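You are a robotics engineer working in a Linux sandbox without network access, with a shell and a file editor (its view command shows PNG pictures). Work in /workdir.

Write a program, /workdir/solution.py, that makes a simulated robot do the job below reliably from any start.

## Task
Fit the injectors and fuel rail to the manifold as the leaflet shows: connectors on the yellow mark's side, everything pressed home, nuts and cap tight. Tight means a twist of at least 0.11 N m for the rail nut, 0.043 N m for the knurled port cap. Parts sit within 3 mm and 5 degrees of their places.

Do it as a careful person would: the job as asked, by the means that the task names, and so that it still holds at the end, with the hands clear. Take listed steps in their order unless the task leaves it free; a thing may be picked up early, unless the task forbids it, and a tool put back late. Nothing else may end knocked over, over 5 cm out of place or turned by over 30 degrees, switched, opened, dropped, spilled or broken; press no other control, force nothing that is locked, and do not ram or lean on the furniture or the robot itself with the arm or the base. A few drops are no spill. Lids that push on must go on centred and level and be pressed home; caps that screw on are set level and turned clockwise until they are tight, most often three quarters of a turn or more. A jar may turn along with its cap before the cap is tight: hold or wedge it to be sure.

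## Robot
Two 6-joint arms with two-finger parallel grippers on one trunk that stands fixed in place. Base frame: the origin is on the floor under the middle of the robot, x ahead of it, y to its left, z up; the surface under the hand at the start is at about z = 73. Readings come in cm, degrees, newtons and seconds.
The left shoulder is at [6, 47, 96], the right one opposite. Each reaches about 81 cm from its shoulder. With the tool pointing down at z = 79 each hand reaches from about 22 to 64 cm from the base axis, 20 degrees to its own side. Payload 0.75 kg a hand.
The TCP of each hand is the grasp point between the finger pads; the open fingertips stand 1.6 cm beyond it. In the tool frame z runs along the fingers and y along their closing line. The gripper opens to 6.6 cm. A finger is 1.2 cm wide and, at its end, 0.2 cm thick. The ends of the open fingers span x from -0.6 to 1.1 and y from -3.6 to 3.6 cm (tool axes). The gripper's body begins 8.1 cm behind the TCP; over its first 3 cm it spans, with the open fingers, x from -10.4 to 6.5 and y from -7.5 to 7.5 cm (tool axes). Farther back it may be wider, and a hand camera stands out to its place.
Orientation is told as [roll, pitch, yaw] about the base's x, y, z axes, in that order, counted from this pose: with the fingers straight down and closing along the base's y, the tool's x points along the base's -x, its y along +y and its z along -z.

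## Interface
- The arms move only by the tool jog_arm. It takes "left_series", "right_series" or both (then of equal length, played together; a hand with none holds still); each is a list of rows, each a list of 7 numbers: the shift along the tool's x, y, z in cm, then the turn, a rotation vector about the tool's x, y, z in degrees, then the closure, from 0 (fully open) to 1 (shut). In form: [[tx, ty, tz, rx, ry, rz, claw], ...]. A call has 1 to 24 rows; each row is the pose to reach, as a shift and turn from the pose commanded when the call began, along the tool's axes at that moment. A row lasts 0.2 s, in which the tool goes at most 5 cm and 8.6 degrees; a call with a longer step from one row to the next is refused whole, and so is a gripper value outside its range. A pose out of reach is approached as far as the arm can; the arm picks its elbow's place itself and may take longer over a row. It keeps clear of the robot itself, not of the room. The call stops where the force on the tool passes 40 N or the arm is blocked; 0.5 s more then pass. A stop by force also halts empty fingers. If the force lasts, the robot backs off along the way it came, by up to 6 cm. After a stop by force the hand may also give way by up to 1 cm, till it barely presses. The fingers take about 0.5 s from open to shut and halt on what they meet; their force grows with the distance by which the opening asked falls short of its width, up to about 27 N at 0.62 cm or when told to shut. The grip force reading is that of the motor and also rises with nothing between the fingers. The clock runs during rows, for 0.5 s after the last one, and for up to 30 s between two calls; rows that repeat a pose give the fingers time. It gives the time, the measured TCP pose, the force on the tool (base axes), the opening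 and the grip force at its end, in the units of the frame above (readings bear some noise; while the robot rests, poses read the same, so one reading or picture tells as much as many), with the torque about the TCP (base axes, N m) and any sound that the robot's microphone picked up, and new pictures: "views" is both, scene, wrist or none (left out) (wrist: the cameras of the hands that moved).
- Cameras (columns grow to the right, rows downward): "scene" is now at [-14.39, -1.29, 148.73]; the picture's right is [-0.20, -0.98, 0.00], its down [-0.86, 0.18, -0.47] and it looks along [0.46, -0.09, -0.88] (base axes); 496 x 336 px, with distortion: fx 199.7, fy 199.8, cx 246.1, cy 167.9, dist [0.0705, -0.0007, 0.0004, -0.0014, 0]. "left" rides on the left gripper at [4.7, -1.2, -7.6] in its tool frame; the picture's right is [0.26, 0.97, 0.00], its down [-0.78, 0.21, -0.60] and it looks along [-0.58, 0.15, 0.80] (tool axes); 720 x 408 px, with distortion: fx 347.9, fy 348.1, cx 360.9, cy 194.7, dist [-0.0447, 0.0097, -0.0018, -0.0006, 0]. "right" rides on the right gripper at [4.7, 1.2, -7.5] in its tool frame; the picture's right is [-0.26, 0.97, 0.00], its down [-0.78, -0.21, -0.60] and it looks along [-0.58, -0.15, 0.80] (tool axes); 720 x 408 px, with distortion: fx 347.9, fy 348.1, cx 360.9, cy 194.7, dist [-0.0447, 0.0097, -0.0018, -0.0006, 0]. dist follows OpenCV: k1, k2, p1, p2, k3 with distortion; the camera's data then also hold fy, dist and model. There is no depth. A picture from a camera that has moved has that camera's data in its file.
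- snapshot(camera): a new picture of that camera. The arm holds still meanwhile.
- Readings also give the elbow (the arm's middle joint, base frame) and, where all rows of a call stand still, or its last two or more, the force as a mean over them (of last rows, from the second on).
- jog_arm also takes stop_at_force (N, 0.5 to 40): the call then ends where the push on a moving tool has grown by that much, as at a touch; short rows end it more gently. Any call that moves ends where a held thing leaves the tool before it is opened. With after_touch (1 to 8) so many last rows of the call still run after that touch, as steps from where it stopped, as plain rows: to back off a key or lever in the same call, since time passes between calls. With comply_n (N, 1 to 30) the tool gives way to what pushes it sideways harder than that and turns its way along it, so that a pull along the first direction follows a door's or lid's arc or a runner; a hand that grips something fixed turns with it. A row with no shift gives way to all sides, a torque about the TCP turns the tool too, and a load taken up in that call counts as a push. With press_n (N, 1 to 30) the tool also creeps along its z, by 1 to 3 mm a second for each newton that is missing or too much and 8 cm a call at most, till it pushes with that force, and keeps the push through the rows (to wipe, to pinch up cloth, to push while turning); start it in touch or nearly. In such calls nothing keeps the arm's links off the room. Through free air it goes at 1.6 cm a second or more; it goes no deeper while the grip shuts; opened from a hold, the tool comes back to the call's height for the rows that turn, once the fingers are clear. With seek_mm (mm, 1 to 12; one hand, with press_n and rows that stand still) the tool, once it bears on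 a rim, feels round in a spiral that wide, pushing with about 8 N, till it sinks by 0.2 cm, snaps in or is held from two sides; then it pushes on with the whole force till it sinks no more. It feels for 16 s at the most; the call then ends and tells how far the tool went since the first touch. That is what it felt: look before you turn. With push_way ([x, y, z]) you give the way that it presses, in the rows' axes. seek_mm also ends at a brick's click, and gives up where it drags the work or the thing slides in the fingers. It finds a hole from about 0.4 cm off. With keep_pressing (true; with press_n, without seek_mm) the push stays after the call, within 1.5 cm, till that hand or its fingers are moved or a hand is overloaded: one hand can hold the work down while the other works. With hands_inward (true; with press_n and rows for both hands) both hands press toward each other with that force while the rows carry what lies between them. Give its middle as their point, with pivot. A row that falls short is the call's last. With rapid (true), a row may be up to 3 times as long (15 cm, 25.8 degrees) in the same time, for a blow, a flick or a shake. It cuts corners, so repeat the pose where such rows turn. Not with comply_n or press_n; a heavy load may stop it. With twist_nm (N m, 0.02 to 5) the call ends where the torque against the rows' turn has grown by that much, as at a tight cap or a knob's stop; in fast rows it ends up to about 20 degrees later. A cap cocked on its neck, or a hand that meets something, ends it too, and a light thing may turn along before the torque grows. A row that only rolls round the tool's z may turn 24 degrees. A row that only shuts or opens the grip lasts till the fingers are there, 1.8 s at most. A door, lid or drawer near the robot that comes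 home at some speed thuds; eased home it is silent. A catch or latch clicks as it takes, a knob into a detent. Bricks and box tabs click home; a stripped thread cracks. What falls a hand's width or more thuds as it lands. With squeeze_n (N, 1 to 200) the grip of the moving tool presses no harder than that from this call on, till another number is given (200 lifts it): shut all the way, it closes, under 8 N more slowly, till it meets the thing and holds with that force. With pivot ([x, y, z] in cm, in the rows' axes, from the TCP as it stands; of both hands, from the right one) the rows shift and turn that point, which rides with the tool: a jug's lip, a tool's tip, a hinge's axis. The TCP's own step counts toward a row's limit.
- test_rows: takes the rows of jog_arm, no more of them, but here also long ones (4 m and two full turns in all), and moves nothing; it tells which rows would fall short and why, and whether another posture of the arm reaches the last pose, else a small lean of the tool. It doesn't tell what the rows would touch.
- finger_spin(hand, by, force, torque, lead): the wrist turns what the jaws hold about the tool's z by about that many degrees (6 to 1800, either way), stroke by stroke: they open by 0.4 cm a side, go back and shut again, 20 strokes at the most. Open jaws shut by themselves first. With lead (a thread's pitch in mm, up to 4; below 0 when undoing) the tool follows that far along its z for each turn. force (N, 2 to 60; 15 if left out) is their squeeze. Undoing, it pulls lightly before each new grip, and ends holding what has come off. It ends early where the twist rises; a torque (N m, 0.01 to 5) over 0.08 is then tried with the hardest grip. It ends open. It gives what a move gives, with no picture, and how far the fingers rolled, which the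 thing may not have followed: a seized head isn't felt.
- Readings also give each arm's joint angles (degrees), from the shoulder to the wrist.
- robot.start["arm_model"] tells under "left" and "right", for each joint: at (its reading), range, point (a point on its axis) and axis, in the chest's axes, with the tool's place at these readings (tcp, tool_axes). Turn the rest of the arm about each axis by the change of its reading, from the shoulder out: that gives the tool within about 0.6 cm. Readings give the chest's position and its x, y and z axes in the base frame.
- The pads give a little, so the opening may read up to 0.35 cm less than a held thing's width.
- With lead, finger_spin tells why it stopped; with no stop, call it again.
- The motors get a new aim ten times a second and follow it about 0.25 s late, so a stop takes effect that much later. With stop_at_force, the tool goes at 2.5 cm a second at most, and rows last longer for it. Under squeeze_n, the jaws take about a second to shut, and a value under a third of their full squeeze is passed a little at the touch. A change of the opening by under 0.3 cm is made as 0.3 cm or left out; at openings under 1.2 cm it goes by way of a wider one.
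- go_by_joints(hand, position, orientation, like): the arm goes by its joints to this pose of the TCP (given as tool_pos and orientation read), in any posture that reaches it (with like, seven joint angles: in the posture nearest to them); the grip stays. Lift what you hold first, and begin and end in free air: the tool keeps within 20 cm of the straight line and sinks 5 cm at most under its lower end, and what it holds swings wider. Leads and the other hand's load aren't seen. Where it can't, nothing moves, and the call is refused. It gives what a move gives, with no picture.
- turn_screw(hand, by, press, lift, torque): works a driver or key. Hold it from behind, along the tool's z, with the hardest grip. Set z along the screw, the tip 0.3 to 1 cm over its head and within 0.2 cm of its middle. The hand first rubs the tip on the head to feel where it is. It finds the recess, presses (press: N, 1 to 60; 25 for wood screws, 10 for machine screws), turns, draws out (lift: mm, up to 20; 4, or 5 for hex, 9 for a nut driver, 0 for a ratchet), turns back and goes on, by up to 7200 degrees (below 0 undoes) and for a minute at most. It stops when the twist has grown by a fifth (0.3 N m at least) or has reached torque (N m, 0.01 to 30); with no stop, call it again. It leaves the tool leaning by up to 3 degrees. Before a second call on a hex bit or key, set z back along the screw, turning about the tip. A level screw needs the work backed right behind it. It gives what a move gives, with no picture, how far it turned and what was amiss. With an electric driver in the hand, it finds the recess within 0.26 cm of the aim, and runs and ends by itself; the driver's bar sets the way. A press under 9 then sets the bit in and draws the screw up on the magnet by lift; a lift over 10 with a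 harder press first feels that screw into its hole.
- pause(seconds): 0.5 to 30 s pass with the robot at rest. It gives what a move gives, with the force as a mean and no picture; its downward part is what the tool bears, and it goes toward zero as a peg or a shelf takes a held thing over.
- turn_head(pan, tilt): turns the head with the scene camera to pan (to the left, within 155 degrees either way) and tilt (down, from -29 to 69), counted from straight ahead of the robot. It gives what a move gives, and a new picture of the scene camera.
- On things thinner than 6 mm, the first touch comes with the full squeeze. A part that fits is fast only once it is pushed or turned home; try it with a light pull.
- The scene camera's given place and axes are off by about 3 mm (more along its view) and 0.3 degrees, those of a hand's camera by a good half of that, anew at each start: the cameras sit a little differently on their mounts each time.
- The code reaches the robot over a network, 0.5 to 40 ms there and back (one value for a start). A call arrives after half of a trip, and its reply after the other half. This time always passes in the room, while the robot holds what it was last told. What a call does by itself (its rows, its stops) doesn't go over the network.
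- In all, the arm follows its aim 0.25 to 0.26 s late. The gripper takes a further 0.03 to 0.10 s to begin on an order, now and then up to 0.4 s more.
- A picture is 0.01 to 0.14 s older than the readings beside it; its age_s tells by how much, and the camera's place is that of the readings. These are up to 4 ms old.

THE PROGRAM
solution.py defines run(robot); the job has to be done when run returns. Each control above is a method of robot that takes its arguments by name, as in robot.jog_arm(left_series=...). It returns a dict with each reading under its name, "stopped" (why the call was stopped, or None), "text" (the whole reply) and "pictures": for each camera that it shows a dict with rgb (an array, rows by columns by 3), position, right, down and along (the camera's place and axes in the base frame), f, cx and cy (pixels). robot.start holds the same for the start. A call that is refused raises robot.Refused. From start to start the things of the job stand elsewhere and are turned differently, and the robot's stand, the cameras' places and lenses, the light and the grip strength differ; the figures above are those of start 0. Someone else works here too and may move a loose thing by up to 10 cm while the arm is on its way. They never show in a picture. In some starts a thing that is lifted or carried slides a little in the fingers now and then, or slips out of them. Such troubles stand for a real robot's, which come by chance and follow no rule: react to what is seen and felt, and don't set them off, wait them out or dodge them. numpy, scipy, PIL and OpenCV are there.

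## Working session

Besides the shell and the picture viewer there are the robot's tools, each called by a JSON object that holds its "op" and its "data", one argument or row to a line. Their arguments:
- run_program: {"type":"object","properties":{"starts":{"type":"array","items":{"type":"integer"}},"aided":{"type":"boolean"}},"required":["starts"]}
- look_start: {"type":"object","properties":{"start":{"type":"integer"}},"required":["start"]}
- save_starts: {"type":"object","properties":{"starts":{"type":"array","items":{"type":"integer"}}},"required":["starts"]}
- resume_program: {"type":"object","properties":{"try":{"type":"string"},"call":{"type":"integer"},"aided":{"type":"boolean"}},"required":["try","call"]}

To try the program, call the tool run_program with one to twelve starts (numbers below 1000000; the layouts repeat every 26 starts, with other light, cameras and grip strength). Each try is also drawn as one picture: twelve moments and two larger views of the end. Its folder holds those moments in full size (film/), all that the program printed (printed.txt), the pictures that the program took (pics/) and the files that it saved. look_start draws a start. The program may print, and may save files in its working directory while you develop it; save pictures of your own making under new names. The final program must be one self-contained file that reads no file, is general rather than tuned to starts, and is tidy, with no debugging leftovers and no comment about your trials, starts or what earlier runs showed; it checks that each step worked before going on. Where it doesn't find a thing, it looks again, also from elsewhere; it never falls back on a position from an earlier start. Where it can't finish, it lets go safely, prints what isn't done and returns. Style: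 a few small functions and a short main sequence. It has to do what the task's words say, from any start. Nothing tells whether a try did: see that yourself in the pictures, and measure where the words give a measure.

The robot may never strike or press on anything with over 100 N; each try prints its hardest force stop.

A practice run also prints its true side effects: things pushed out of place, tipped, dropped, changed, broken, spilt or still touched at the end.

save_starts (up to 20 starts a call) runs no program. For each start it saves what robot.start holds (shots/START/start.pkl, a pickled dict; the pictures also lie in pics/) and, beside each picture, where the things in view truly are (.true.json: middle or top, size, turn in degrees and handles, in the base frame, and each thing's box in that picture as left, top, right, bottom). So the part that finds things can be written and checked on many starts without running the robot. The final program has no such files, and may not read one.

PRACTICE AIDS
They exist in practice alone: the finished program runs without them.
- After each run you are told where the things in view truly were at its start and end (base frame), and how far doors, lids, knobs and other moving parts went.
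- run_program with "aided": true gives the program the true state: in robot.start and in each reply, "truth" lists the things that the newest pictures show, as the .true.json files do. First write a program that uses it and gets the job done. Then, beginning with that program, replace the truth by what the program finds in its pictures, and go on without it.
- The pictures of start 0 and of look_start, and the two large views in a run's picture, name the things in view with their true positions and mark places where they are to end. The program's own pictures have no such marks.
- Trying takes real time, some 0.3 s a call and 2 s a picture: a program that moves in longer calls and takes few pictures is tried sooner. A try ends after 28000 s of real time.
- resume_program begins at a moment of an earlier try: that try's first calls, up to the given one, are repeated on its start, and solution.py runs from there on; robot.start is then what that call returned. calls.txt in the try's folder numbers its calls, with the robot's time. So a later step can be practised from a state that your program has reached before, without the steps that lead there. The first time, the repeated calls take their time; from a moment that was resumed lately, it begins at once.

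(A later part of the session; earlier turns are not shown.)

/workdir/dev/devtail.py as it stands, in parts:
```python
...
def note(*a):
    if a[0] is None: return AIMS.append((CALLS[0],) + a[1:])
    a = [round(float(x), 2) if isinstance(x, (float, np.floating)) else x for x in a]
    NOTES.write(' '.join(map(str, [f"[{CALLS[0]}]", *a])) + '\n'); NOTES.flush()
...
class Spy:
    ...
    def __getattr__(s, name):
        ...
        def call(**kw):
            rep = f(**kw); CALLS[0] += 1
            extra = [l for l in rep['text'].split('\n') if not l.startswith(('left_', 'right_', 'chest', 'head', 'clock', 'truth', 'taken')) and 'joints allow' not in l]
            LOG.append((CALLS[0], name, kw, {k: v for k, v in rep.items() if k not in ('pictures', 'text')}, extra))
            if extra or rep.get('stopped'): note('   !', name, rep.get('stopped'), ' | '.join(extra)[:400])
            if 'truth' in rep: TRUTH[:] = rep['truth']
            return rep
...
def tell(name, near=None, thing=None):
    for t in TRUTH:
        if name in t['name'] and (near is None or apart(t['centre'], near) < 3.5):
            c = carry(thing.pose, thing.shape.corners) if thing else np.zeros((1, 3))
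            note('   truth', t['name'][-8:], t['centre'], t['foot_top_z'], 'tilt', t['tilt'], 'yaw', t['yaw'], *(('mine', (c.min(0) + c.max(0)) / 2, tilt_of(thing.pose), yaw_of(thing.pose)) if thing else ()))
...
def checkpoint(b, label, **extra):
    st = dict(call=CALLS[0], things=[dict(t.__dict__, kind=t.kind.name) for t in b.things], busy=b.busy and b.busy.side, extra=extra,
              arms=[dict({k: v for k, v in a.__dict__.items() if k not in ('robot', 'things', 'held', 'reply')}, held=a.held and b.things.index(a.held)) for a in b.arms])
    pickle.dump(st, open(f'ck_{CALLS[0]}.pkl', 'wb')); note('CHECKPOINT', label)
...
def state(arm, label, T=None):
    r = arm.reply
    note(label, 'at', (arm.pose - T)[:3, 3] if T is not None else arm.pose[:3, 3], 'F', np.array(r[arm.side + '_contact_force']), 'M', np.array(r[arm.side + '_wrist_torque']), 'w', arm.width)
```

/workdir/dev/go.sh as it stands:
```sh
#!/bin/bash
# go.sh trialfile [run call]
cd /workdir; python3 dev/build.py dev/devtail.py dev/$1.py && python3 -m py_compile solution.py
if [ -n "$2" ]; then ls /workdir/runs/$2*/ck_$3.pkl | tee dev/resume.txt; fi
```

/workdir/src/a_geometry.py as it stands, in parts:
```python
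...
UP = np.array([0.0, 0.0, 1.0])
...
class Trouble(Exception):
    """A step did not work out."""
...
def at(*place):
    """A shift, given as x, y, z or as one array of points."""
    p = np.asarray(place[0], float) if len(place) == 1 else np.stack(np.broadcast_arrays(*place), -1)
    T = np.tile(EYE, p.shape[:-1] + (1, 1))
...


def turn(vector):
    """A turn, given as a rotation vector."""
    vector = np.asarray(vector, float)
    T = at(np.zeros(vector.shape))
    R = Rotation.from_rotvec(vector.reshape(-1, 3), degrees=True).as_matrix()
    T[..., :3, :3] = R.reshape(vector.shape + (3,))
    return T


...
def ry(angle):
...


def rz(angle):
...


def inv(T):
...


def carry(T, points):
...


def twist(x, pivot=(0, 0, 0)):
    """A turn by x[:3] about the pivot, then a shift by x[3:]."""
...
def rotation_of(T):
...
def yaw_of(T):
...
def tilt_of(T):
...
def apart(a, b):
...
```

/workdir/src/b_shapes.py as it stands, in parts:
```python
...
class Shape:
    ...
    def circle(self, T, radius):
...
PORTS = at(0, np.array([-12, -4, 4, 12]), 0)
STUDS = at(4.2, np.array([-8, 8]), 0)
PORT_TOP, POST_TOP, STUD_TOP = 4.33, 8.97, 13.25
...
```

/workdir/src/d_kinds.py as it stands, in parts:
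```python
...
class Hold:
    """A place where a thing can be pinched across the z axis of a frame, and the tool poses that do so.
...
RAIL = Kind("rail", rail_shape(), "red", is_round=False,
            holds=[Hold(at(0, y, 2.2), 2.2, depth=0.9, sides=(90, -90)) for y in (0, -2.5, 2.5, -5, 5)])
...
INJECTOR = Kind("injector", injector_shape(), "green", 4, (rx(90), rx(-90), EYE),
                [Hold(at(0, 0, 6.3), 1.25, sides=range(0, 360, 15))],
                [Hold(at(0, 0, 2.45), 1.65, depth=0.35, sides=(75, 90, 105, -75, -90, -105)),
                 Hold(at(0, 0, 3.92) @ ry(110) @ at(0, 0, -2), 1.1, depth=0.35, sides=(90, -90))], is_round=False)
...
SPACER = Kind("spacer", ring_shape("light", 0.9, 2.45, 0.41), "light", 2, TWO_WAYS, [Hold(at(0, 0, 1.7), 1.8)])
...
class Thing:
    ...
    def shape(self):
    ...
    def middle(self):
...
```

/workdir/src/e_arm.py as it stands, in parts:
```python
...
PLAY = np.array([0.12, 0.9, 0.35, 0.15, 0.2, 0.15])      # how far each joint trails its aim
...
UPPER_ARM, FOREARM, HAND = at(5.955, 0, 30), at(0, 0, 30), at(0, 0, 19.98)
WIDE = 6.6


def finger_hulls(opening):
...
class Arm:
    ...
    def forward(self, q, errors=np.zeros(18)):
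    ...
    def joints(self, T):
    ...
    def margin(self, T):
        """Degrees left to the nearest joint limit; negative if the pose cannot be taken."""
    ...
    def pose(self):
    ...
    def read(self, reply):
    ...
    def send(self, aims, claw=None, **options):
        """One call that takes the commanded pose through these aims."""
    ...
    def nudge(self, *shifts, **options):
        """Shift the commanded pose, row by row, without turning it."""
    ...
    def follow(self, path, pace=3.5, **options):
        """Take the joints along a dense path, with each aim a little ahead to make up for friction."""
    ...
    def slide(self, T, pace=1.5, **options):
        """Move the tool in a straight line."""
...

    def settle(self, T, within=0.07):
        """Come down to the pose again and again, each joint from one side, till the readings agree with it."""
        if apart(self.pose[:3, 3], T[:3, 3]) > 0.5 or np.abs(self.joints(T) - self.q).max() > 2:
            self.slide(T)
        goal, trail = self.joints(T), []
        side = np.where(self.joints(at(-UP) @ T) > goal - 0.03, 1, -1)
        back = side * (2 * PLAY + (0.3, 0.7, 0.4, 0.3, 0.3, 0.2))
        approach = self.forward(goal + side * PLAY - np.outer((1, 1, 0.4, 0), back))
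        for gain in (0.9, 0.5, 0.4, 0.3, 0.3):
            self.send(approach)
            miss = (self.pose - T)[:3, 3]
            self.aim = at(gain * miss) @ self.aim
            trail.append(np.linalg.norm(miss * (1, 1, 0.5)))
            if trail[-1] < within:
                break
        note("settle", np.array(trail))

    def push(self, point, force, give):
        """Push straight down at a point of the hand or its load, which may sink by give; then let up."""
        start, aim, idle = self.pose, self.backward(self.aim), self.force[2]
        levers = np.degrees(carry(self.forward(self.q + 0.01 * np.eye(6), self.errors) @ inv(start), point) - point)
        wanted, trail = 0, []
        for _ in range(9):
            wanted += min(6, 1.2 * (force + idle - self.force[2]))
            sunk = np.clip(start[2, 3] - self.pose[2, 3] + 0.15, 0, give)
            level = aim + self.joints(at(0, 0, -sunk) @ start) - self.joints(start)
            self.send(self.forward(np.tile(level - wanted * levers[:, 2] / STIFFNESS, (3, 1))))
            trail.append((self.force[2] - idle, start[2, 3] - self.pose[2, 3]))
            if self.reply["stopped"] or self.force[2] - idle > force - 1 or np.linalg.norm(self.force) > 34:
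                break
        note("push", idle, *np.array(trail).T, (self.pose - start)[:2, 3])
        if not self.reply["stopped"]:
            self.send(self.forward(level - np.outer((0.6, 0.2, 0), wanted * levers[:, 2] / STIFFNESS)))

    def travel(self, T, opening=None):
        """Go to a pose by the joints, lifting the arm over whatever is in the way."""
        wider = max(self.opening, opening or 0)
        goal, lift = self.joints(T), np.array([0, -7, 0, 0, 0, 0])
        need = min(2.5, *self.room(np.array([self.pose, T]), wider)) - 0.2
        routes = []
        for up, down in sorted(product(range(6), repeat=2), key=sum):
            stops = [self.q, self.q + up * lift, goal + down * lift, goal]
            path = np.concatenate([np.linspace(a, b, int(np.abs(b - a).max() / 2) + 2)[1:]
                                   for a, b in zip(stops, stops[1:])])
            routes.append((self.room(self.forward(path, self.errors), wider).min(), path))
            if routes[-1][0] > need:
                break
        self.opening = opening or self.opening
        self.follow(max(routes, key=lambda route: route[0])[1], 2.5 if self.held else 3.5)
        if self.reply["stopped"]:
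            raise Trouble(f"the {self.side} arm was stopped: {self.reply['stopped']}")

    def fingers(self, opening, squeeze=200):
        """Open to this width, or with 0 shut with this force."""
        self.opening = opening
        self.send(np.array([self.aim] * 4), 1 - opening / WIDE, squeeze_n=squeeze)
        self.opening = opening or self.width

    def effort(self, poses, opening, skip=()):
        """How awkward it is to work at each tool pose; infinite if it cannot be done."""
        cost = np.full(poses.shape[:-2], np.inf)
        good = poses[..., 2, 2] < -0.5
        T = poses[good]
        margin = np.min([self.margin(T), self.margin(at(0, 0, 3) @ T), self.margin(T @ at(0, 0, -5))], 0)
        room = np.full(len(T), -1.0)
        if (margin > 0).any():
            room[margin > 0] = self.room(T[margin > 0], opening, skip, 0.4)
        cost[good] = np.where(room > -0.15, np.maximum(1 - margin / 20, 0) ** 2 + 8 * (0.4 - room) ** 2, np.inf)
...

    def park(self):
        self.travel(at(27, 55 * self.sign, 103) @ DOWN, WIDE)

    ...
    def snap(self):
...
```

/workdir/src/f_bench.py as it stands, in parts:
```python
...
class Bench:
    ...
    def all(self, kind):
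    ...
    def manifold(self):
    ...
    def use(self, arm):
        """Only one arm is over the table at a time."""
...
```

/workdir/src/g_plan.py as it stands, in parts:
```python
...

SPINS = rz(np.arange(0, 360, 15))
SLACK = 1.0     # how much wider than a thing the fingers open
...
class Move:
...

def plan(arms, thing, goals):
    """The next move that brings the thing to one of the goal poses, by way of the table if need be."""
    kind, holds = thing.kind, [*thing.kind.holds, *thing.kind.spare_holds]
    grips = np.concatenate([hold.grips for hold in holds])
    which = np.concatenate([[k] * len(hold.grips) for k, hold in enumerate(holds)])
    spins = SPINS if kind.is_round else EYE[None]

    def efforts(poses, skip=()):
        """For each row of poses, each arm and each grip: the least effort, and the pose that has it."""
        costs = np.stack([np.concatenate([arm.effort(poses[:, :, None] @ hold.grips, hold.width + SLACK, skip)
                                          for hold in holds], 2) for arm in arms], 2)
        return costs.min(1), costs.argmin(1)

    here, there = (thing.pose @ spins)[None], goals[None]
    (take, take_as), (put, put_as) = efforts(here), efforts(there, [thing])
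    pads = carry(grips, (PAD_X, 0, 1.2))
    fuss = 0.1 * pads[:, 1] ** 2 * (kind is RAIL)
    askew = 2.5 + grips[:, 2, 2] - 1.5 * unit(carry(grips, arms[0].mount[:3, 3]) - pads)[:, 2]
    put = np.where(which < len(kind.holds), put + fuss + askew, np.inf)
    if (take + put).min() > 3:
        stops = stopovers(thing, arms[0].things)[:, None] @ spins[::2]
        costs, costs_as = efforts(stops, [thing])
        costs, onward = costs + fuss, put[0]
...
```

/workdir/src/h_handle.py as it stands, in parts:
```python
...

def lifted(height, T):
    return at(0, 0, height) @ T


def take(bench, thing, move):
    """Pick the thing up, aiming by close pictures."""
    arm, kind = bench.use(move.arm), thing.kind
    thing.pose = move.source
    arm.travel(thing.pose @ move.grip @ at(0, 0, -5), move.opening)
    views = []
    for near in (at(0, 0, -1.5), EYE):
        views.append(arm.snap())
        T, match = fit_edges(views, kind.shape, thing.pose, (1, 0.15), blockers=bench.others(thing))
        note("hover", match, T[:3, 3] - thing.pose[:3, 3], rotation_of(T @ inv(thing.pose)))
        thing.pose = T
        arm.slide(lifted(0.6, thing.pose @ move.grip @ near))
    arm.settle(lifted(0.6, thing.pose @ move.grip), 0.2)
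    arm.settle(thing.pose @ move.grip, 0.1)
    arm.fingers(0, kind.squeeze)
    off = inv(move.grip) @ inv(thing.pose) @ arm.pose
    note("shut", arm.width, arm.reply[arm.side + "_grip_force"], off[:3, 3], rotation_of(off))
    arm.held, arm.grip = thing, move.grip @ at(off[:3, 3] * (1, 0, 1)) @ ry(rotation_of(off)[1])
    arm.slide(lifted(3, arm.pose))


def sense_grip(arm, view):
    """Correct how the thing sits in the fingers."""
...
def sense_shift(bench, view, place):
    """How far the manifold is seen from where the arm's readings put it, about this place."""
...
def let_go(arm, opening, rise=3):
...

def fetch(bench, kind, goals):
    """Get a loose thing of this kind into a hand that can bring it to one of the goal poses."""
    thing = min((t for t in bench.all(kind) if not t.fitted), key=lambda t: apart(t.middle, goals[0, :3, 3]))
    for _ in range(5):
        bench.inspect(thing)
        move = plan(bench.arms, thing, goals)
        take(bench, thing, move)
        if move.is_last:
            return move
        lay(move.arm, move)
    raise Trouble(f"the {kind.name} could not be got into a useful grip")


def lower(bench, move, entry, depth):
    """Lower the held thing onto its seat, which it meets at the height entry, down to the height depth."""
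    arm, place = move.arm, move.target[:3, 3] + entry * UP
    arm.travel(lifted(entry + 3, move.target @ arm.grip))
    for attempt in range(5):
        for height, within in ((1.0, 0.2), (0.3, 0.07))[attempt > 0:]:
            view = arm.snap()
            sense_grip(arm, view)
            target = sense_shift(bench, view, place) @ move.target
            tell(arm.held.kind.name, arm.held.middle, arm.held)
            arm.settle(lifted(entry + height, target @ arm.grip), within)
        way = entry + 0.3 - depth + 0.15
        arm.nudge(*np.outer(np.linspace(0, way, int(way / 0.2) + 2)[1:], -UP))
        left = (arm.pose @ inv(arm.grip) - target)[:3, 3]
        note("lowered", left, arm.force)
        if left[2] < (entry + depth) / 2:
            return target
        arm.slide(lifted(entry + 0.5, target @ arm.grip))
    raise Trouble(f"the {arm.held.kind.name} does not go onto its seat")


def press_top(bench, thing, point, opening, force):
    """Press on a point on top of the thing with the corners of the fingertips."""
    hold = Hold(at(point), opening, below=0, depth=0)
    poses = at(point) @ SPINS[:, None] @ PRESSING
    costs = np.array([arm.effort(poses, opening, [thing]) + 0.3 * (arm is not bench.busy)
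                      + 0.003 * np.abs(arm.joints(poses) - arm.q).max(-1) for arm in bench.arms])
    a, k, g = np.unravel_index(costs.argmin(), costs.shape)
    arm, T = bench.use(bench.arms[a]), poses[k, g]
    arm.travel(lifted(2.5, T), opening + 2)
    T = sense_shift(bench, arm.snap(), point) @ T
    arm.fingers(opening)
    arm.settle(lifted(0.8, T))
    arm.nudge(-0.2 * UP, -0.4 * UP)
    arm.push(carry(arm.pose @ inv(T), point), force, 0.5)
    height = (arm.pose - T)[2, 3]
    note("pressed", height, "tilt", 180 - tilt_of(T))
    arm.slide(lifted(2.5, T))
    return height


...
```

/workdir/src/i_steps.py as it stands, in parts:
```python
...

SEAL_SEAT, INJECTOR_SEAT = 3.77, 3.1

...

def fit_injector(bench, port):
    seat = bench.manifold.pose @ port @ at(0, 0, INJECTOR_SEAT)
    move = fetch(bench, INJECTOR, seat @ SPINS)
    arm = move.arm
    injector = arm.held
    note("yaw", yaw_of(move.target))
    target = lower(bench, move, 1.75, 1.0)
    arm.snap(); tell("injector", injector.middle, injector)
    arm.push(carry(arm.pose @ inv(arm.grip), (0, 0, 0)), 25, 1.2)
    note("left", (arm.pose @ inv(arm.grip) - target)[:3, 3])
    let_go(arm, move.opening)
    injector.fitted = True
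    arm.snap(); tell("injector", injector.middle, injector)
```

View /workdir/runs/020_start0/film.png

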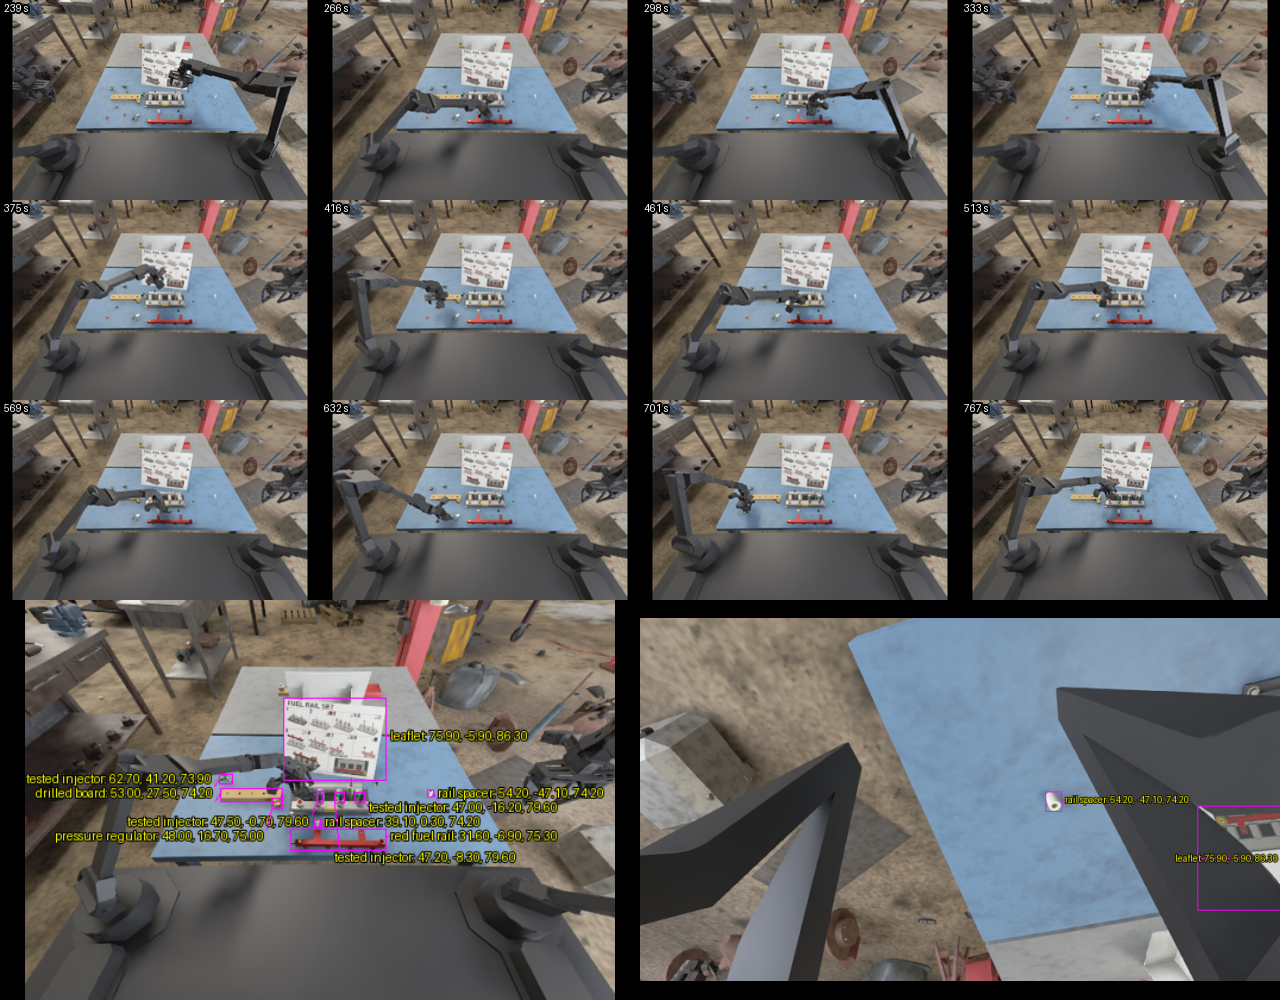

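```bash
cd /workdir && python3 - <<'EOF'
import re
p='src/e_arm.py';s=open(p).read()
old=s[s.index("    def settle(self"):s.index("    def push(self")]
new='''    def settle(self, T, within=0.07):
        """Come down to the pose again and again, each joint from one side, till the readings agree with it.

        Where the hand bears on something, it stays just above that.
        """
        if apart(self.pose[:3, 3], T[:3, 3]) > 0.9 or np.abs(self.joints(T) - self.q).max() > 3:
            self.slide(T)
        trail = []
        for gain in (0.9, 0.5, 0.4, 0.3, 0.3):
            goal = self.joints(T)
            side = np.where(self.joints(lifted(-1, T)) > goal - 0.03, 1, -1)
            back = side * (2 * PLAY + (0.3, 0.7, 0.4, 0.3, 0.3, 0.2))
            self.send(self.forward(goal + side * PLAY - np.outer((1, 1, 0.4, 0), back)))
            miss = (self.pose - T)[:3, 3]
            if self.force[2] > TOUCH or self.reply["stopped"]:
                T = lifted(miss[2] + 0.1, T)
                trail.append(-self.force[2])
                continue
            self.aim = at(gain * miss) @ self.aim
            trail.append(np.linalg.norm(miss * (1, 1, 0.5)))
            if trail[-1] < within:
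                break
        note("settle", np.array(trail))

'''
s=s.replace(old,new)
old=s[s.index("    def travel(self"):s.index("    def fingers(self")]
new='''    def travel(self, T, opening=None):
        """Rise clear of things, then go to a pose by the joints, lifting the arm over whatever is in the way."""
        opening = opening or self.opening
        rises = lifted(np.arange(0, 13, 1.5), self.pose)
        rises = rises[:max(1, np.argmin(np.r_[self.margin(rises) > -3, False]))]
        k = self.room(rises, max(self.opening, opening), cap=1.5).round(2).argmax()
        if k:
            self.slide(rises[k])
        goal, lift = self.joints(T), np.array([0, -7, 0, 0, 0, 0])
        need = min(2.5, *self.room(np.array([self.pose, T]), opening)) - 0.2
        routes = []
        for up, down in sorted(product(range(6), repeat=2), key=sum):
            stops = [self.q, self.q + up * lift, goal + down * lift, goal]
            path = np.concatenate([np.linspace(a, b, int(np.abs(b - a).max() / 1.5) + 2)[1:]
                                   for a, b in zip(stops, stops[1:])])
            routes.append((self.room(self.forward(path, self.errors), opening).min(), path))
            if routes[-1][0] > need:
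                break
        room, path = max(routes, key=lambda route: route[0])
        if room < 1: note("travel room", room, need)
        if room < min(need, 0.3):
            raise Trouble(f"the {self.side} arm has no free way")
        self.opening = opening
        self.follow(path, 2.5 if self.held else 3.5)
        if self.reply["stopped"]:
            raise Trouble(f"the {self.side} arm was stopped: {self.reply['stopped']}")

    def swing(self, centre, angle, rise=0.0, **options):
        """Turn the tool about the upright line through a point."""
        share = np.linspace(0, 1, 25)[1:, None]
        self.follow(self.joints(twist(share * (0, 0, angle, 0, 0, rise), centre) @ self.pose), 2, **options)

'''
s=s.replace(old,new)
s=s.replace("WIDE = 6.6\n","WIDE = 6.6\nTOUCH = 11      # an upward force that the joints' friction does not explain\n")
open(p,'w').write(s)
p='src/h_handle.py';s=open(p).read()
s=s.replace('''def lifted(height, T):
    return at(0, 0, height) @ T


''','').replace("    hold = Hold(at(point), opening, below=0, depth=0)\n","")
open(p,'w').write(s)
p='src/a_geometry.py';s=open(p).read()
s=s.replace('''def turn(vector):''','''def lifted(height, T):
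    return at(0, 0, height) @ T


def turn(vector):''')
open(p,'w').write(s)
p='src/g_plan.py';s=open(p).read()
s+='''

def plan_stroke(bench, thing, hold, angle):
    """The arm and the tool pose from which it best turns an upright thing by this angle, and that effort."""
    count = max(1, int(np.ceil(abs(angle) / 10)))
    grips = hold.grips[hold.grips[:, 2, 2] < -0.65]
    poses = at(thing.pose[:3, 3]) @ rz(np.sign(angle) * np.arange(0, 360, 10))[:, None] @ grips
    costs = []
    for arm in bench.arms:
        q = arm.joints(poses)
        cost = arm.effort(poses, hold.width + SLACK, [thing]) + 0.5 * (1 + grips[:, 2, 2])
        jerk = (np.abs(np.roll(q, -1, 0) - q).max(-1) / 30) ** 4
        costs.append(np.max([np.roll(cost + jerk, -k, 0) for k in range(count + 1)], 0) + 0.1 * (arm is not bench.busy))
    a, k, g = np.unravel_index(np.argmin(costs), np.shape(costs))
    return bench.arms[a], poses[k, g], np.min(costs)
'''
open(p,'w').write(s)
p='dev/devtail.py';s=open(p).read()
s=s.replace("and 'joints allow' not in l]","and 'joints allow' not in l and 'stops so far' not in l]")
s=s.replace("'M', np.array(r[arm.side + '_wrist_torque']), 'w'","'M', np.array(r[arm.side + '_wrist_torque']), 'Mz_tool', np.array(r[arm.side + '_wrist_torque']) @ arm.pose[:3, 2], 'w'")
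open(p,'w').write(s)
EOF
cat > dev/x3.py <<'EOF'


def trial(b):
    inj = [t for t in b.all(INJECTOR) if t.fitted]
    hold = Hold(at(0, 0, 6.3), 1.25)
    t = max(inj, key=lambda t: t.middle[1])
    for stroke in range(2):
        arm, T, cost = plan_stroke(b, t, hold, 60)
        note('stroke', arm.side, cost, 180 - tilt_of(T), arm.joints(T))
        b.use(arm).travel(lifted(3, T), 2.4)
        T = sense_shift(b, arm.snap(), t.middle) @ T
        tell('injector', t.middle, t)
        arm.settle(lifted(0.6, T), 0.2); arm.settle(T, 0.1)
        state(arm, 'open', T)
        arm.fingers(0)
        arm.held, arm.grip = t, inv(t.pose) @ arm.pose
        state(arm, 'shut', T)
        c = t.pose[:3, 3]
        for a in (5, 10, 15, 30):
            arm.swing(c, a)
            state(arm, f'swung {a}', twist(np.array([0, 0, yaw_of(arm.pose @ inv(T)), 0, 0, 0]), c) @ T)
            note('  turned', yaw_of(arm.pose @ inv(T)))
            arm.snap(); tell('injector', t.middle); tell('seal', t.middle - 2 * UP)
            if np.linalg.norm(arm.force) > 30: break
        let_go(arm, 2.4)
        arm.snap(); tell('injector', t.middle, t)
EOF
dev/go.sh x3 020 474
```

```text
/workdir/runs/020_start0/ck_474.pkl
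```

{"op": "resume_program", "data": {
  "try": "020_start0",
  "call": 474,
  "aided": true
}}

```text
start 0: the program ran to its end; ended at 807 s after 38 calls; force stops 1, the hardest at 40 N; side effects: none; picture: runs/021_start0/film.png
truly, at the start (base frame, cm): orange injector seal middle [60.0, 28.0, 73.5], turned 131.0 degrees; orange injector seal middle [43.3, 33.1, 73.5], turned -151.0 degrees; orange injector seal middle [33.9, 38.0, 73.5], turned 87.0 degrees; orange injector seal middle [36.5, 25.8, 73.5], turned 62.0 degrees; rail spacer middle [39.1, 0.3, 74.2], turned 111.0 degrees; rail spacer middle [54.2, -47.1, 74.2], turned -170.0 degrees; red fuel rail middle [31.6, -6.9, 75.3], turned -91.0 degrees; tested injector middle [55.3, 13.2, 74.1], turned 17.0 degrees; tested injector middle [33.8, 16.5, 73.9], turned 26.0 degrees; tested injector middle [67.5, 31.4, 73.9], turned 122.0 degrees; tested injector middle [62.7, 41.2, 73.9], turned -62.0 degrees; rail nut middle [60.4, -26.1, 73.5], turned -149.0 degrees; rail nut middle [49.3, -28.5, 73.5], turned 35.0 degrees; pressure regulator middle [48.0, 16.7, 75.0], turned 168.0 degrees; knurled port cap middle [39.8, -15.3, 73.8], turned 169.0 degrees; drilled board middle [53.0, 27.5, 74.2], turned -90.0 degrees
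truly, at the end (base frame, cm): orange injector seal middle [46.5, -9.0, 77.4], turned 166.0 degrees; orange injector seal middle [46.5, -1.0, 77.4], turned 139.0 degrees; orange injector seal middle [46.5, 7.0, 77.3], turned -4.0 degrees; rail spacer middle [39.1, 0.3, 74.2], turned 111.0 degrees; red fuel rail middle [31.6, -6.9, 75.3], turned -91.0 degrees; tested injector middle [47.0, -16.2, 79.6], turned 149.0 degrees; tested injector middle [47.2, -8.3, 79.6], turned 133.0 degrees; tested injector middle [47.5, -0.7, 79.6], turned 107.0 degrees; tested injector middle [62.7, 41.2, 73.9], turned -62.0 degrees; pressure regulator middle [48.0, 16.7, 75.0], turned 168.0 degrees; knurled port cap middle [39.8, -15.3, 73.8], turned 169.0 degrees; leaflet middle [75.9, -5.9, 86.3], turned -100.0 degrees; drilled board middle [53.0, 27.5, 74.2], turned -90.0 degrees
```

```bash
cd /workdir && cut -c1-200 runs/021_start0/notes.txt
```

```text
[474] stroke right 0.19 22.5 [ 53.61  48.8   60.01 -17.98  53.35  39.27]
[478] manifold 0.69 [-0.02  0.06 -0.03] [-0.01 -0.02  0.01]
[478]    truth tor seal [46.5, -1.0, 77.4] [76.8, 77.9] tilt 0 yaw 139.0 mine [47.89 -0.36 79.31] 0.46 -165.79
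[478]    truth injector [47.5, -0.7, 79.6] [76.1, 83.1] tilt 0 yaw 107.0 mine [47.89 -0.36 79.31] 0.46 -165.79
[480] settle [0.13]
[481] settle [0.08]
[481] open at [ 0.04 -0.02  0.14] F [1.5 1.4 4.6] M [-0.25  0.27 -0.14] Mz_tool 0.07 w 2.41
[482] shut at [ 0.08 -0.11  0.08] F [-0.5 -0.5  5.7] M [-0.12  0.17 -0.1 ] Mz_tool 0.07 w 1.22
[483] swung 5 at [ 0.06 -0.11  0.09] F [13.8 19.3 -4.4] M [-0.39  0.08 -0.25] Mz_tool 0.11 w 1.22
[483]   turned 3.56
[484]    truth tor seal [46.5, -1.0, 77.4] [76.8, 77.9] tilt 0 yaw 139.0
[484]    truth injector [47.5, -0.7, 79.6] [76.1, 83.1] tilt 0 yaw 107.0
[484]    truth tor seal [46.5, -1.0, 77.4] [76.8, 77.9] tilt 0 yaw 139.0
[485] swung 10 at [ 0.05 -0.08  0.09] F [12.5 17.1 -3.7] M [-0.42  0.15 -0.14] Mz_tool 0.03 w 1.22
[485]   turned 13.45
[486]    truth tor seal [46.5, -1.0, 77.4] [76.8, 77.9] tilt 0 yaw 139.0
[486]    truth injector [47.5, -0.7, 79.6] [76.1, 83.1] tilt 0 yaw 107.0
[486]    truth tor seal [46.5, -1.0, 77.4] [76.8, 77.9] tilt 0 yaw 139.0
[487] swung 15 at [ 0.03 -0.06  0.06] F [ 9.  11.1 -4.4] M [-0.2  -0.07 -0.16] Mz_tool 0.08 w 1.22
[487]   turned 28.09
[488]    truth tor seal [46.5, -1.0, 77.4] [76.8, 77.9] tilt 0 yaw 139.0
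[488]    truth injector [47.5, -0.7, 79.6] [76.1, 83.1] tilt 0 yaw 107.0
[488]    truth tor seal [46.5, -1.0, 77.4] [76.8, 77.9] tilt 0 yaw 139.0
[489] swung 30 at [0.   0.04 0.06] F [-13.4 -12.9   2.3] M [ 0.15 -0.37 -0.17] Mz_tool 0.03 w 1.22
[489]   turned 58.45
[490]    truth tor seal [46.5, -1.0, 77.4] [76.8, 77.9] tilt 0 yaw 139.0
[490]    truth injector [47.5, -0.7, 79.6] [76.1, 83.1] tilt 0 yaw 107.0
[490]    truth tor seal [46.5, -1.0, 77.4] [76.8, 77.9] tilt 0 yaw 139.0
[493]    truth tor seal [46.5, -1.0, 77.4] [76.8, 77.9] tilt 0 yaw 139.0 mine [47.06  0.4  79.29] 0.47 -107.13
[493]    truth injector [47.5, -0.7, 79.6] [76.1, 83.1] tilt 0 yaw 107.0 mine [47.06  0.4  79.29] 0.47 -107.13
[493] stroke right 0.09 22.5 [ 53.77  48.54  60.54 -18.09  53.12  39.54]
[495] manifold 0.71 [-0.02  0.07 -0.02] [ 0.03  0.03 -0.  ]
[495]    truth tor seal [46.5, -1.0, 77.4] [76.8, 77.9] tilt 0 yaw 139.0 mine [47.06  0.4  79.29] 0.47 -107.13
[495]    truth injector [47.5, -0.7, 79.6] [76.1, 83.1] tilt 0 yaw 107.0 mine [47.06  0.4  79.29] 0.47 -107.13
[497] settle [0.14]
[500] settle [0.11 0.12 0.05]
[500] open at [ 0.02 -0.04  0.05] F [0.8 1.  4.7] M [-0.26  0.23 -0.13] Mz_tool 0.06 w 2.41
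[501] shut at [ 0.1  -0.17 -0.01] F [-0.7 -1.5  5.3] M [-0.1   0.16 -0.08] Mz_tool 0.06 w 1.22
[502] swung 5 at [ 0.13 -0.15 -0.01] F [12.2 18.2 -4.6] M [-0.36  0.07 -0.24] Mz_tool 0.11 w 1.22
[502]   turned 3.55
[503]    truth tor seal [46.5, -1.0, 77.4] [76.8, 77.9] tilt 0 yaw 139.0
[503]    truth injector [47.5, -0.7, 79.6] [76.1, 83.1] tilt 0 yaw 107.0
[503]    truth tor seal [46.5, -1.0, 77.4] [76.8, 77.9] tilt 0 yaw 139.0
[504] swung 10 at [ 0.23 -0.11  0.  ] F [12.6 16.8 -4. ] M [-0.42  0.1  -0.12] Mz_tool -0.0 w 1.22
[504]   turned 13.19
[505]    truth tor seal [46.5, -1.0, 77.4] [76.8, 77.9] tilt 0 yaw 139.0
[505]    truth injector [47.5, -0.7, 79.6] [76.1, 83.1] tilt 0 yaw 107.0
[505]    truth tor seal [46.5, -1.0, 77.4] [76.8, 77.9] tilt 0 yaw 139.0
[506] swung 15 at [ 0.28 -0.03  0.03] F [11.7 14.7 -4.8] M [-0.38  0.1  -0.16] Mz_tool 0.08 w 1.21
[506]   turned 28.02
[507]    truth tor seal [46.5, -1.0, 77.4] [76.8, 77.9] tilt 0 yaw 139.0
[507]    truth injector [47.5, -0.7, 79.6] [76.1, 83.1] tilt 0 yaw 107.0
[507]    truth tor seal [46.5, -1.0, 77.4] [76.8, 77.9] tilt 0 yaw 139.0
[508] swung 30 at [0.21 0.07 0.01] F [-13.7 -13.1   0.4] M [ 0.13 -0.38 -0.15] Mz_tool 0.0 w 1.22
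[508]   turned 58.24
[509]    truth tor seal [46.5, -1.0, 77.4] [76.8, 77.9] tilt 0 yaw 139.0
[509]    truth injector [47.5, -0.7, 79.6] [76.1, 83.1] tilt 0 yaw 107.0
[509]    truth tor seal [46.5, -1.0, 77.4] [76.8, 77.9] tilt 0 yaw 139.0
[512]    truth tor seal [46.5, -1.0, 77.4] [76.8, 77.9] tilt 0 yaw 139.0 mine [45.91  0.35 79.31] 1.02 -48.58
[512]    truth injector [47.5, -0.7, 79.6] [76.1, 83.1] tilt 0 yaw 107.0 mine [45.91  0.35 79.31] 1.02 -48.58
[512] cpu 1.12
```

```bash
cd /workdir && python3 - <<'EOF'
p='src/e_arm.py';s=open(p).read()
s=s.replace('''    def park(self):''','''    def stroke_effort(self, poses, opening, skip, count):
        """The worst effort on the way from each pose through the next count poses, which go round in a circle."""
        cost = self.effort(poses, opening, skip)
        if count:
            q = self.joints(poses)
            cost += (np.abs(np.roll(q, -1, -3) - q).max(-1) / 45) ** 4
        return np.max([np.roll(cost, -k, -2) for k in range(count + 1)], 0)

    def park(self):''')
open(p,'w').write(s)

p='src/g_plan.py';s=open(p).read()
s=s[:s.index("\n\ndef plan_stroke")]
s=s.replace("SPINS = rz(np.arange(0, 360, 15))","SPINS = rz(np.arange(0, -360, -15))")
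s=s.replace('''def plan(arms, thing, goals):
    """The next move that brings the thing to one of the goal poses, by way of the table if need be."""''','''def plan(arms, thing, goals, penalties=0.0, stroke=0):
    """The next move that brings the thing to one of the goal poses, by way of the table if need be.

    Each goal may have a penalty; from the goal, the hand is to have room for a clockwise stroke of so many degrees.
    """''')
s=s.replace('''    def efforts(poses, skip=()):''','''    def efforts(poses, skip=(), count=0, extra=0.0):''')
s=s.replace('''        costs = np.stack([np.concatenate([arm.effort(poses[:, :, None] @ hold.grips, hold.width + SLACK, skip)
                                          for hold in holds], 2) for arm in arms], 2)
''','''        costs = np.stack([np.concatenate([
            arm.stroke_effort(poses[:, :, None] @ hold.grips, hold.width + SLACK, skip, count)
            for hold in holds], 2) for arm in arms], 2) + np.reshape(extra, (-1, 1, 1))
''')
s=s.replace("efforts(here), efforts(there, [thing])","efforts(here), efforts(there, [thing], stroke // 15, penalties)")
s+='''

def plan_stroke(bench, thing, hold, angle):
    """A grip from which an upright thing can be turned by this angle or a good part of it, and that part."""
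    grips, opening = hold.grips[hold.grips[:, 2, 2] < -0.65], hold.width + SLACK
    poses = at(thing.pose[:3, 3]) @ SPINS[::-int(np.sign(angle)), None] @ grips
    for count in range(min(8, int(abs(angle) / 15) + 1), 0, -1):
        costs = np.array([arm.stroke_effort(poses, opening, [thing], count) + 0.1 * (arm is not bench.busy)
                          for arm in bench.arms]) + 0.5 * (1 + grips[:, 2, 2])
        if costs.min() < 0.5 + 3 / count:
            a, k, g = np.unravel_index(costs.argmin(), costs.shape)
            note("stroke", bench.arms[a].side, costs.min(), 180 - tilt_of(grips[g]), count)
            move = Move(bench.arms[a], opening, thing.pose, inv(thing.pose) @ poses[k, g], thing.pose, True)
            return move, np.clip(angle, -15 * count, 15 * count)
    raise Trouble(f"no hand has room to turn the {thing.kind.name}")
'''
open(p,'w').write(s)

p='src/h_handle.py';s=open(p).read()
s=s.replace('''def take(bench, thing, move):
    """Pick the thing up, aiming by close pictures."""''','''def grasp(bench, thing, move):
    """Take hold of the thing, aiming by close pictures."""''')
s=s.replace('''ry(rotation_of(off)[1])
    arm.slide(lifted(3, arm.pose))
''','''ry(rotation_of(off)[1])
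''')
s=s.replace("def fetch(bench, kind, goals):","def fetch(bench, kind, goals, **wishes):")
s=s.replace('''plan(bench.arms, thing, goals)
        take(bench, thing, move)
''','''plan(bench.arms, thing, goals, **wishes)
        grasp(bench, thing, move)
        move.arm.slide(lifted(3, move.arm.pose))
''')
old=s[s.index("        way = entry + 0.3"):s.index("        arm.slide(lifted(entry + 0.5")]
new='''        peck = min(entry - depth, 0.75)
        arm.nudge(*np.outer(np.linspace(0, peck + 0.45, 7)[1:], -UP))
        sense_grip(arm, arm.snap())
        left = (arm.held.pose - target)[:3, 3]
        note("lowered", left, arm.force)
        if left[2] < entry - peck / 2:
            if left[2] > depth + 0.2:
                arm.slide(lifted(depth - left[2], arm.pose), 0.5)
            return target
'''
s=s.replace(old,new)
open(p,'w').write(s)

p='src/i_steps.py';s=open(p).read()
s=s[:s.index("def fit_injector")]
s=s.replace("SEAL_SEAT, INJECTOR_SEAT = 3.77, 3.1","SEAL_SEAT, INJECTOR_SEAT, RAIL_SEAT = 3.77, 3.1, 8.47")
s+='''def fit_injector(bench, port):
    seat = bench.manifold.pose @ port @ at(0, 0, INJECTOR_SEAT)
    move = fetch(bench, INJECTOR, seat @ SPINS, penalties=np.abs(yaw_of(SPINS)).clip(0, 15) / 8 + np.abs(yaw_of(SPINS)) / 200)
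    arm = move.arm
    injector = arm.held
    note("yaw", yaw_of(move.target))
    lower(bench, move, 1.75, 0.45)
    for _ in range(10):
        view = arm.snap()
        sense_grip(arm, view)
        target = sense_shift(bench, view, seat[:3, 3]) @ seat
        angle = yaw_of(inv(injector.pose) @ target)
        tell("injector", injector.middle, injector)
        note("to turn", angle, (injector.pose - target)[:3, 3])
        if abs(angle) < 1.2:
            break
        if abs(angle) > 10:
            let_go(arm, move.opening)
            arm.snap(); tell("injector", injector.middle, injector)
            move, angle = plan_stroke(bench, injector, Hold(at(0, 0, 6.3), 1.25), angle)
            grasp(bench, injector, move)
            arm = move.arm
        arm.swing(injector.pose[:3, 3], angle)
    arm.push(carry(arm.pose @ inv(arm.grip), (0, 0, 0)), 25, 0.7)
    note("left", (arm.pose @ inv(arm.grip) - target)[:3, 3])
    let_go(arm, move.opening)
    injector.pose, injector.fitted = seat, True
    arm.snap(); tell("injector", injector.middle, injector)


def fit_spacer(bench, stud):
    seat = bench.manifold.pose @ stud @ at(0, 0, POST_TOP)
    move = fetch(bench, SPACER, seat @ SPINS)
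    spacer = move.arm.held
    lower(bench, move, STUD_TOP - POST_TOP, 0.3)
    let_go(move.arm, move.opening)
    spacer.pose, spacer.fitted = seat, True
    move.arm.snap(); tell("spacer", spacer.middle, spacer)
'''
open(p,'w').write(s)
EOF
cat > dev/x2.py <<'EOF'


def trial(b):
    for port in PORTS:
        fit_injector(b, port)
        checkpoint(b, 'injector')
    for stud in STUDS:
        fit_spacer(b, stud)
        checkpoint(b, 'spacer')
    seat = b.manifold.pose @ at(0, 0, RAIL_SEAT)
    move = fetch(b, RAIL, seat[None])
    checkpoint(b, 'rail in hand', grip=move.grip, opening=move.opening)
    state(move.arm, 'carrying')
    move.arm.snap(); tell('red', None, move.arm.held)
EOF
dev/go.sh x2 020 314
```

```text
/workdir/runs/020_start0/ck_314.pkl
```

{"op": "resume_program", "data": {
  "try": "020_start0",
  "call": 314,
  "aided": true
}}

```text
start 0: the program ran to its end; ended at 1098 s after 398 calls; force stops 1, the hardest at 44 N; side effects: w rail is still touched; picture: runs/022_start0/film.png
truly, at the start (base frame, cm): orange injector seal middle [60.0, 28.0, 73.5], turned 131.0 degrees; orange injector seal middle [43.3, 33.1, 73.5], turned -151.0 degrees; orange injector seal middle [33.9, 38.0, 73.5], turned 87.0 degrees; orange injector seal middle [36.5, 25.8, 73.5], turned 62.0 degrees; rail spacer middle [39.1, 0.3, 74.2], turned 111.0 degrees; rail spacer middle [54.2, -47.1, 74.2], turned -170.0 degrees; red fuel rail middle [31.6, -6.9, 75.3], turned -91.0 degrees; tested injector middle [55.3, 13.2, 74.1], turned 17.0 degrees; tested injector middle [33.8, 16.5, 73.9], turned 26.0 degrees; tested injector middle [67.5, 31.4, 73.9], turned 122.0 degrees; tested injector middle [62.7, 41.2, 73.9], turned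 -62.0 degrees; rail nut middle [60.4, -26.1, 73.5], turned -149.0 degrees; rail nut middle [49.3, -28.5, 73.5], turned 35.0 degrees; pressure regulator middle [48.0, 16.7, 75.0], turned 168.0 degrees; knurled port cap middle [39.8, -15.3, 73.8], turned 169.0 degrees; drilled board middle [53.0, 27.5, 74.2], turned -90.0 degrees
truly, at the end (base frame, cm): orange injector seal middle [46.5, -9.0, 77.4], turned 166.0 degrees; orange injector seal middle [46.5, -1.0, 77.4], turned 139.0 degrees; orange injector seal middle [46.5, 7.0, 77.4], turned -4.0 degrees; rail spacer middle [50.7, -13.0, 83.3], turned 77.0 degrees; rail spacer middle [50.7, 3.0, 83.3], turned 152.0 degrees; red fuel rail middle [31.5, -6.9, 78.3], turned -91.0 degrees; tested injector middle [45.5, -9.1, 79.6], turned -86.0 degrees; tested injector middle [45.5, -1.0, 79.6], turned -90.0 degrees; tested injector middle [45.5, 7.0, 79.6], turned -88.0 degrees; pressure regulator middle [48.0, 16.7, 75.0], turned 168.0 degrees; knurled port cap middle [39.8, -15.3, 73.8], turned 169.0 degrees; drilled board middle [53.0, 27.5, 74.2], turned -90.0 degrees
```

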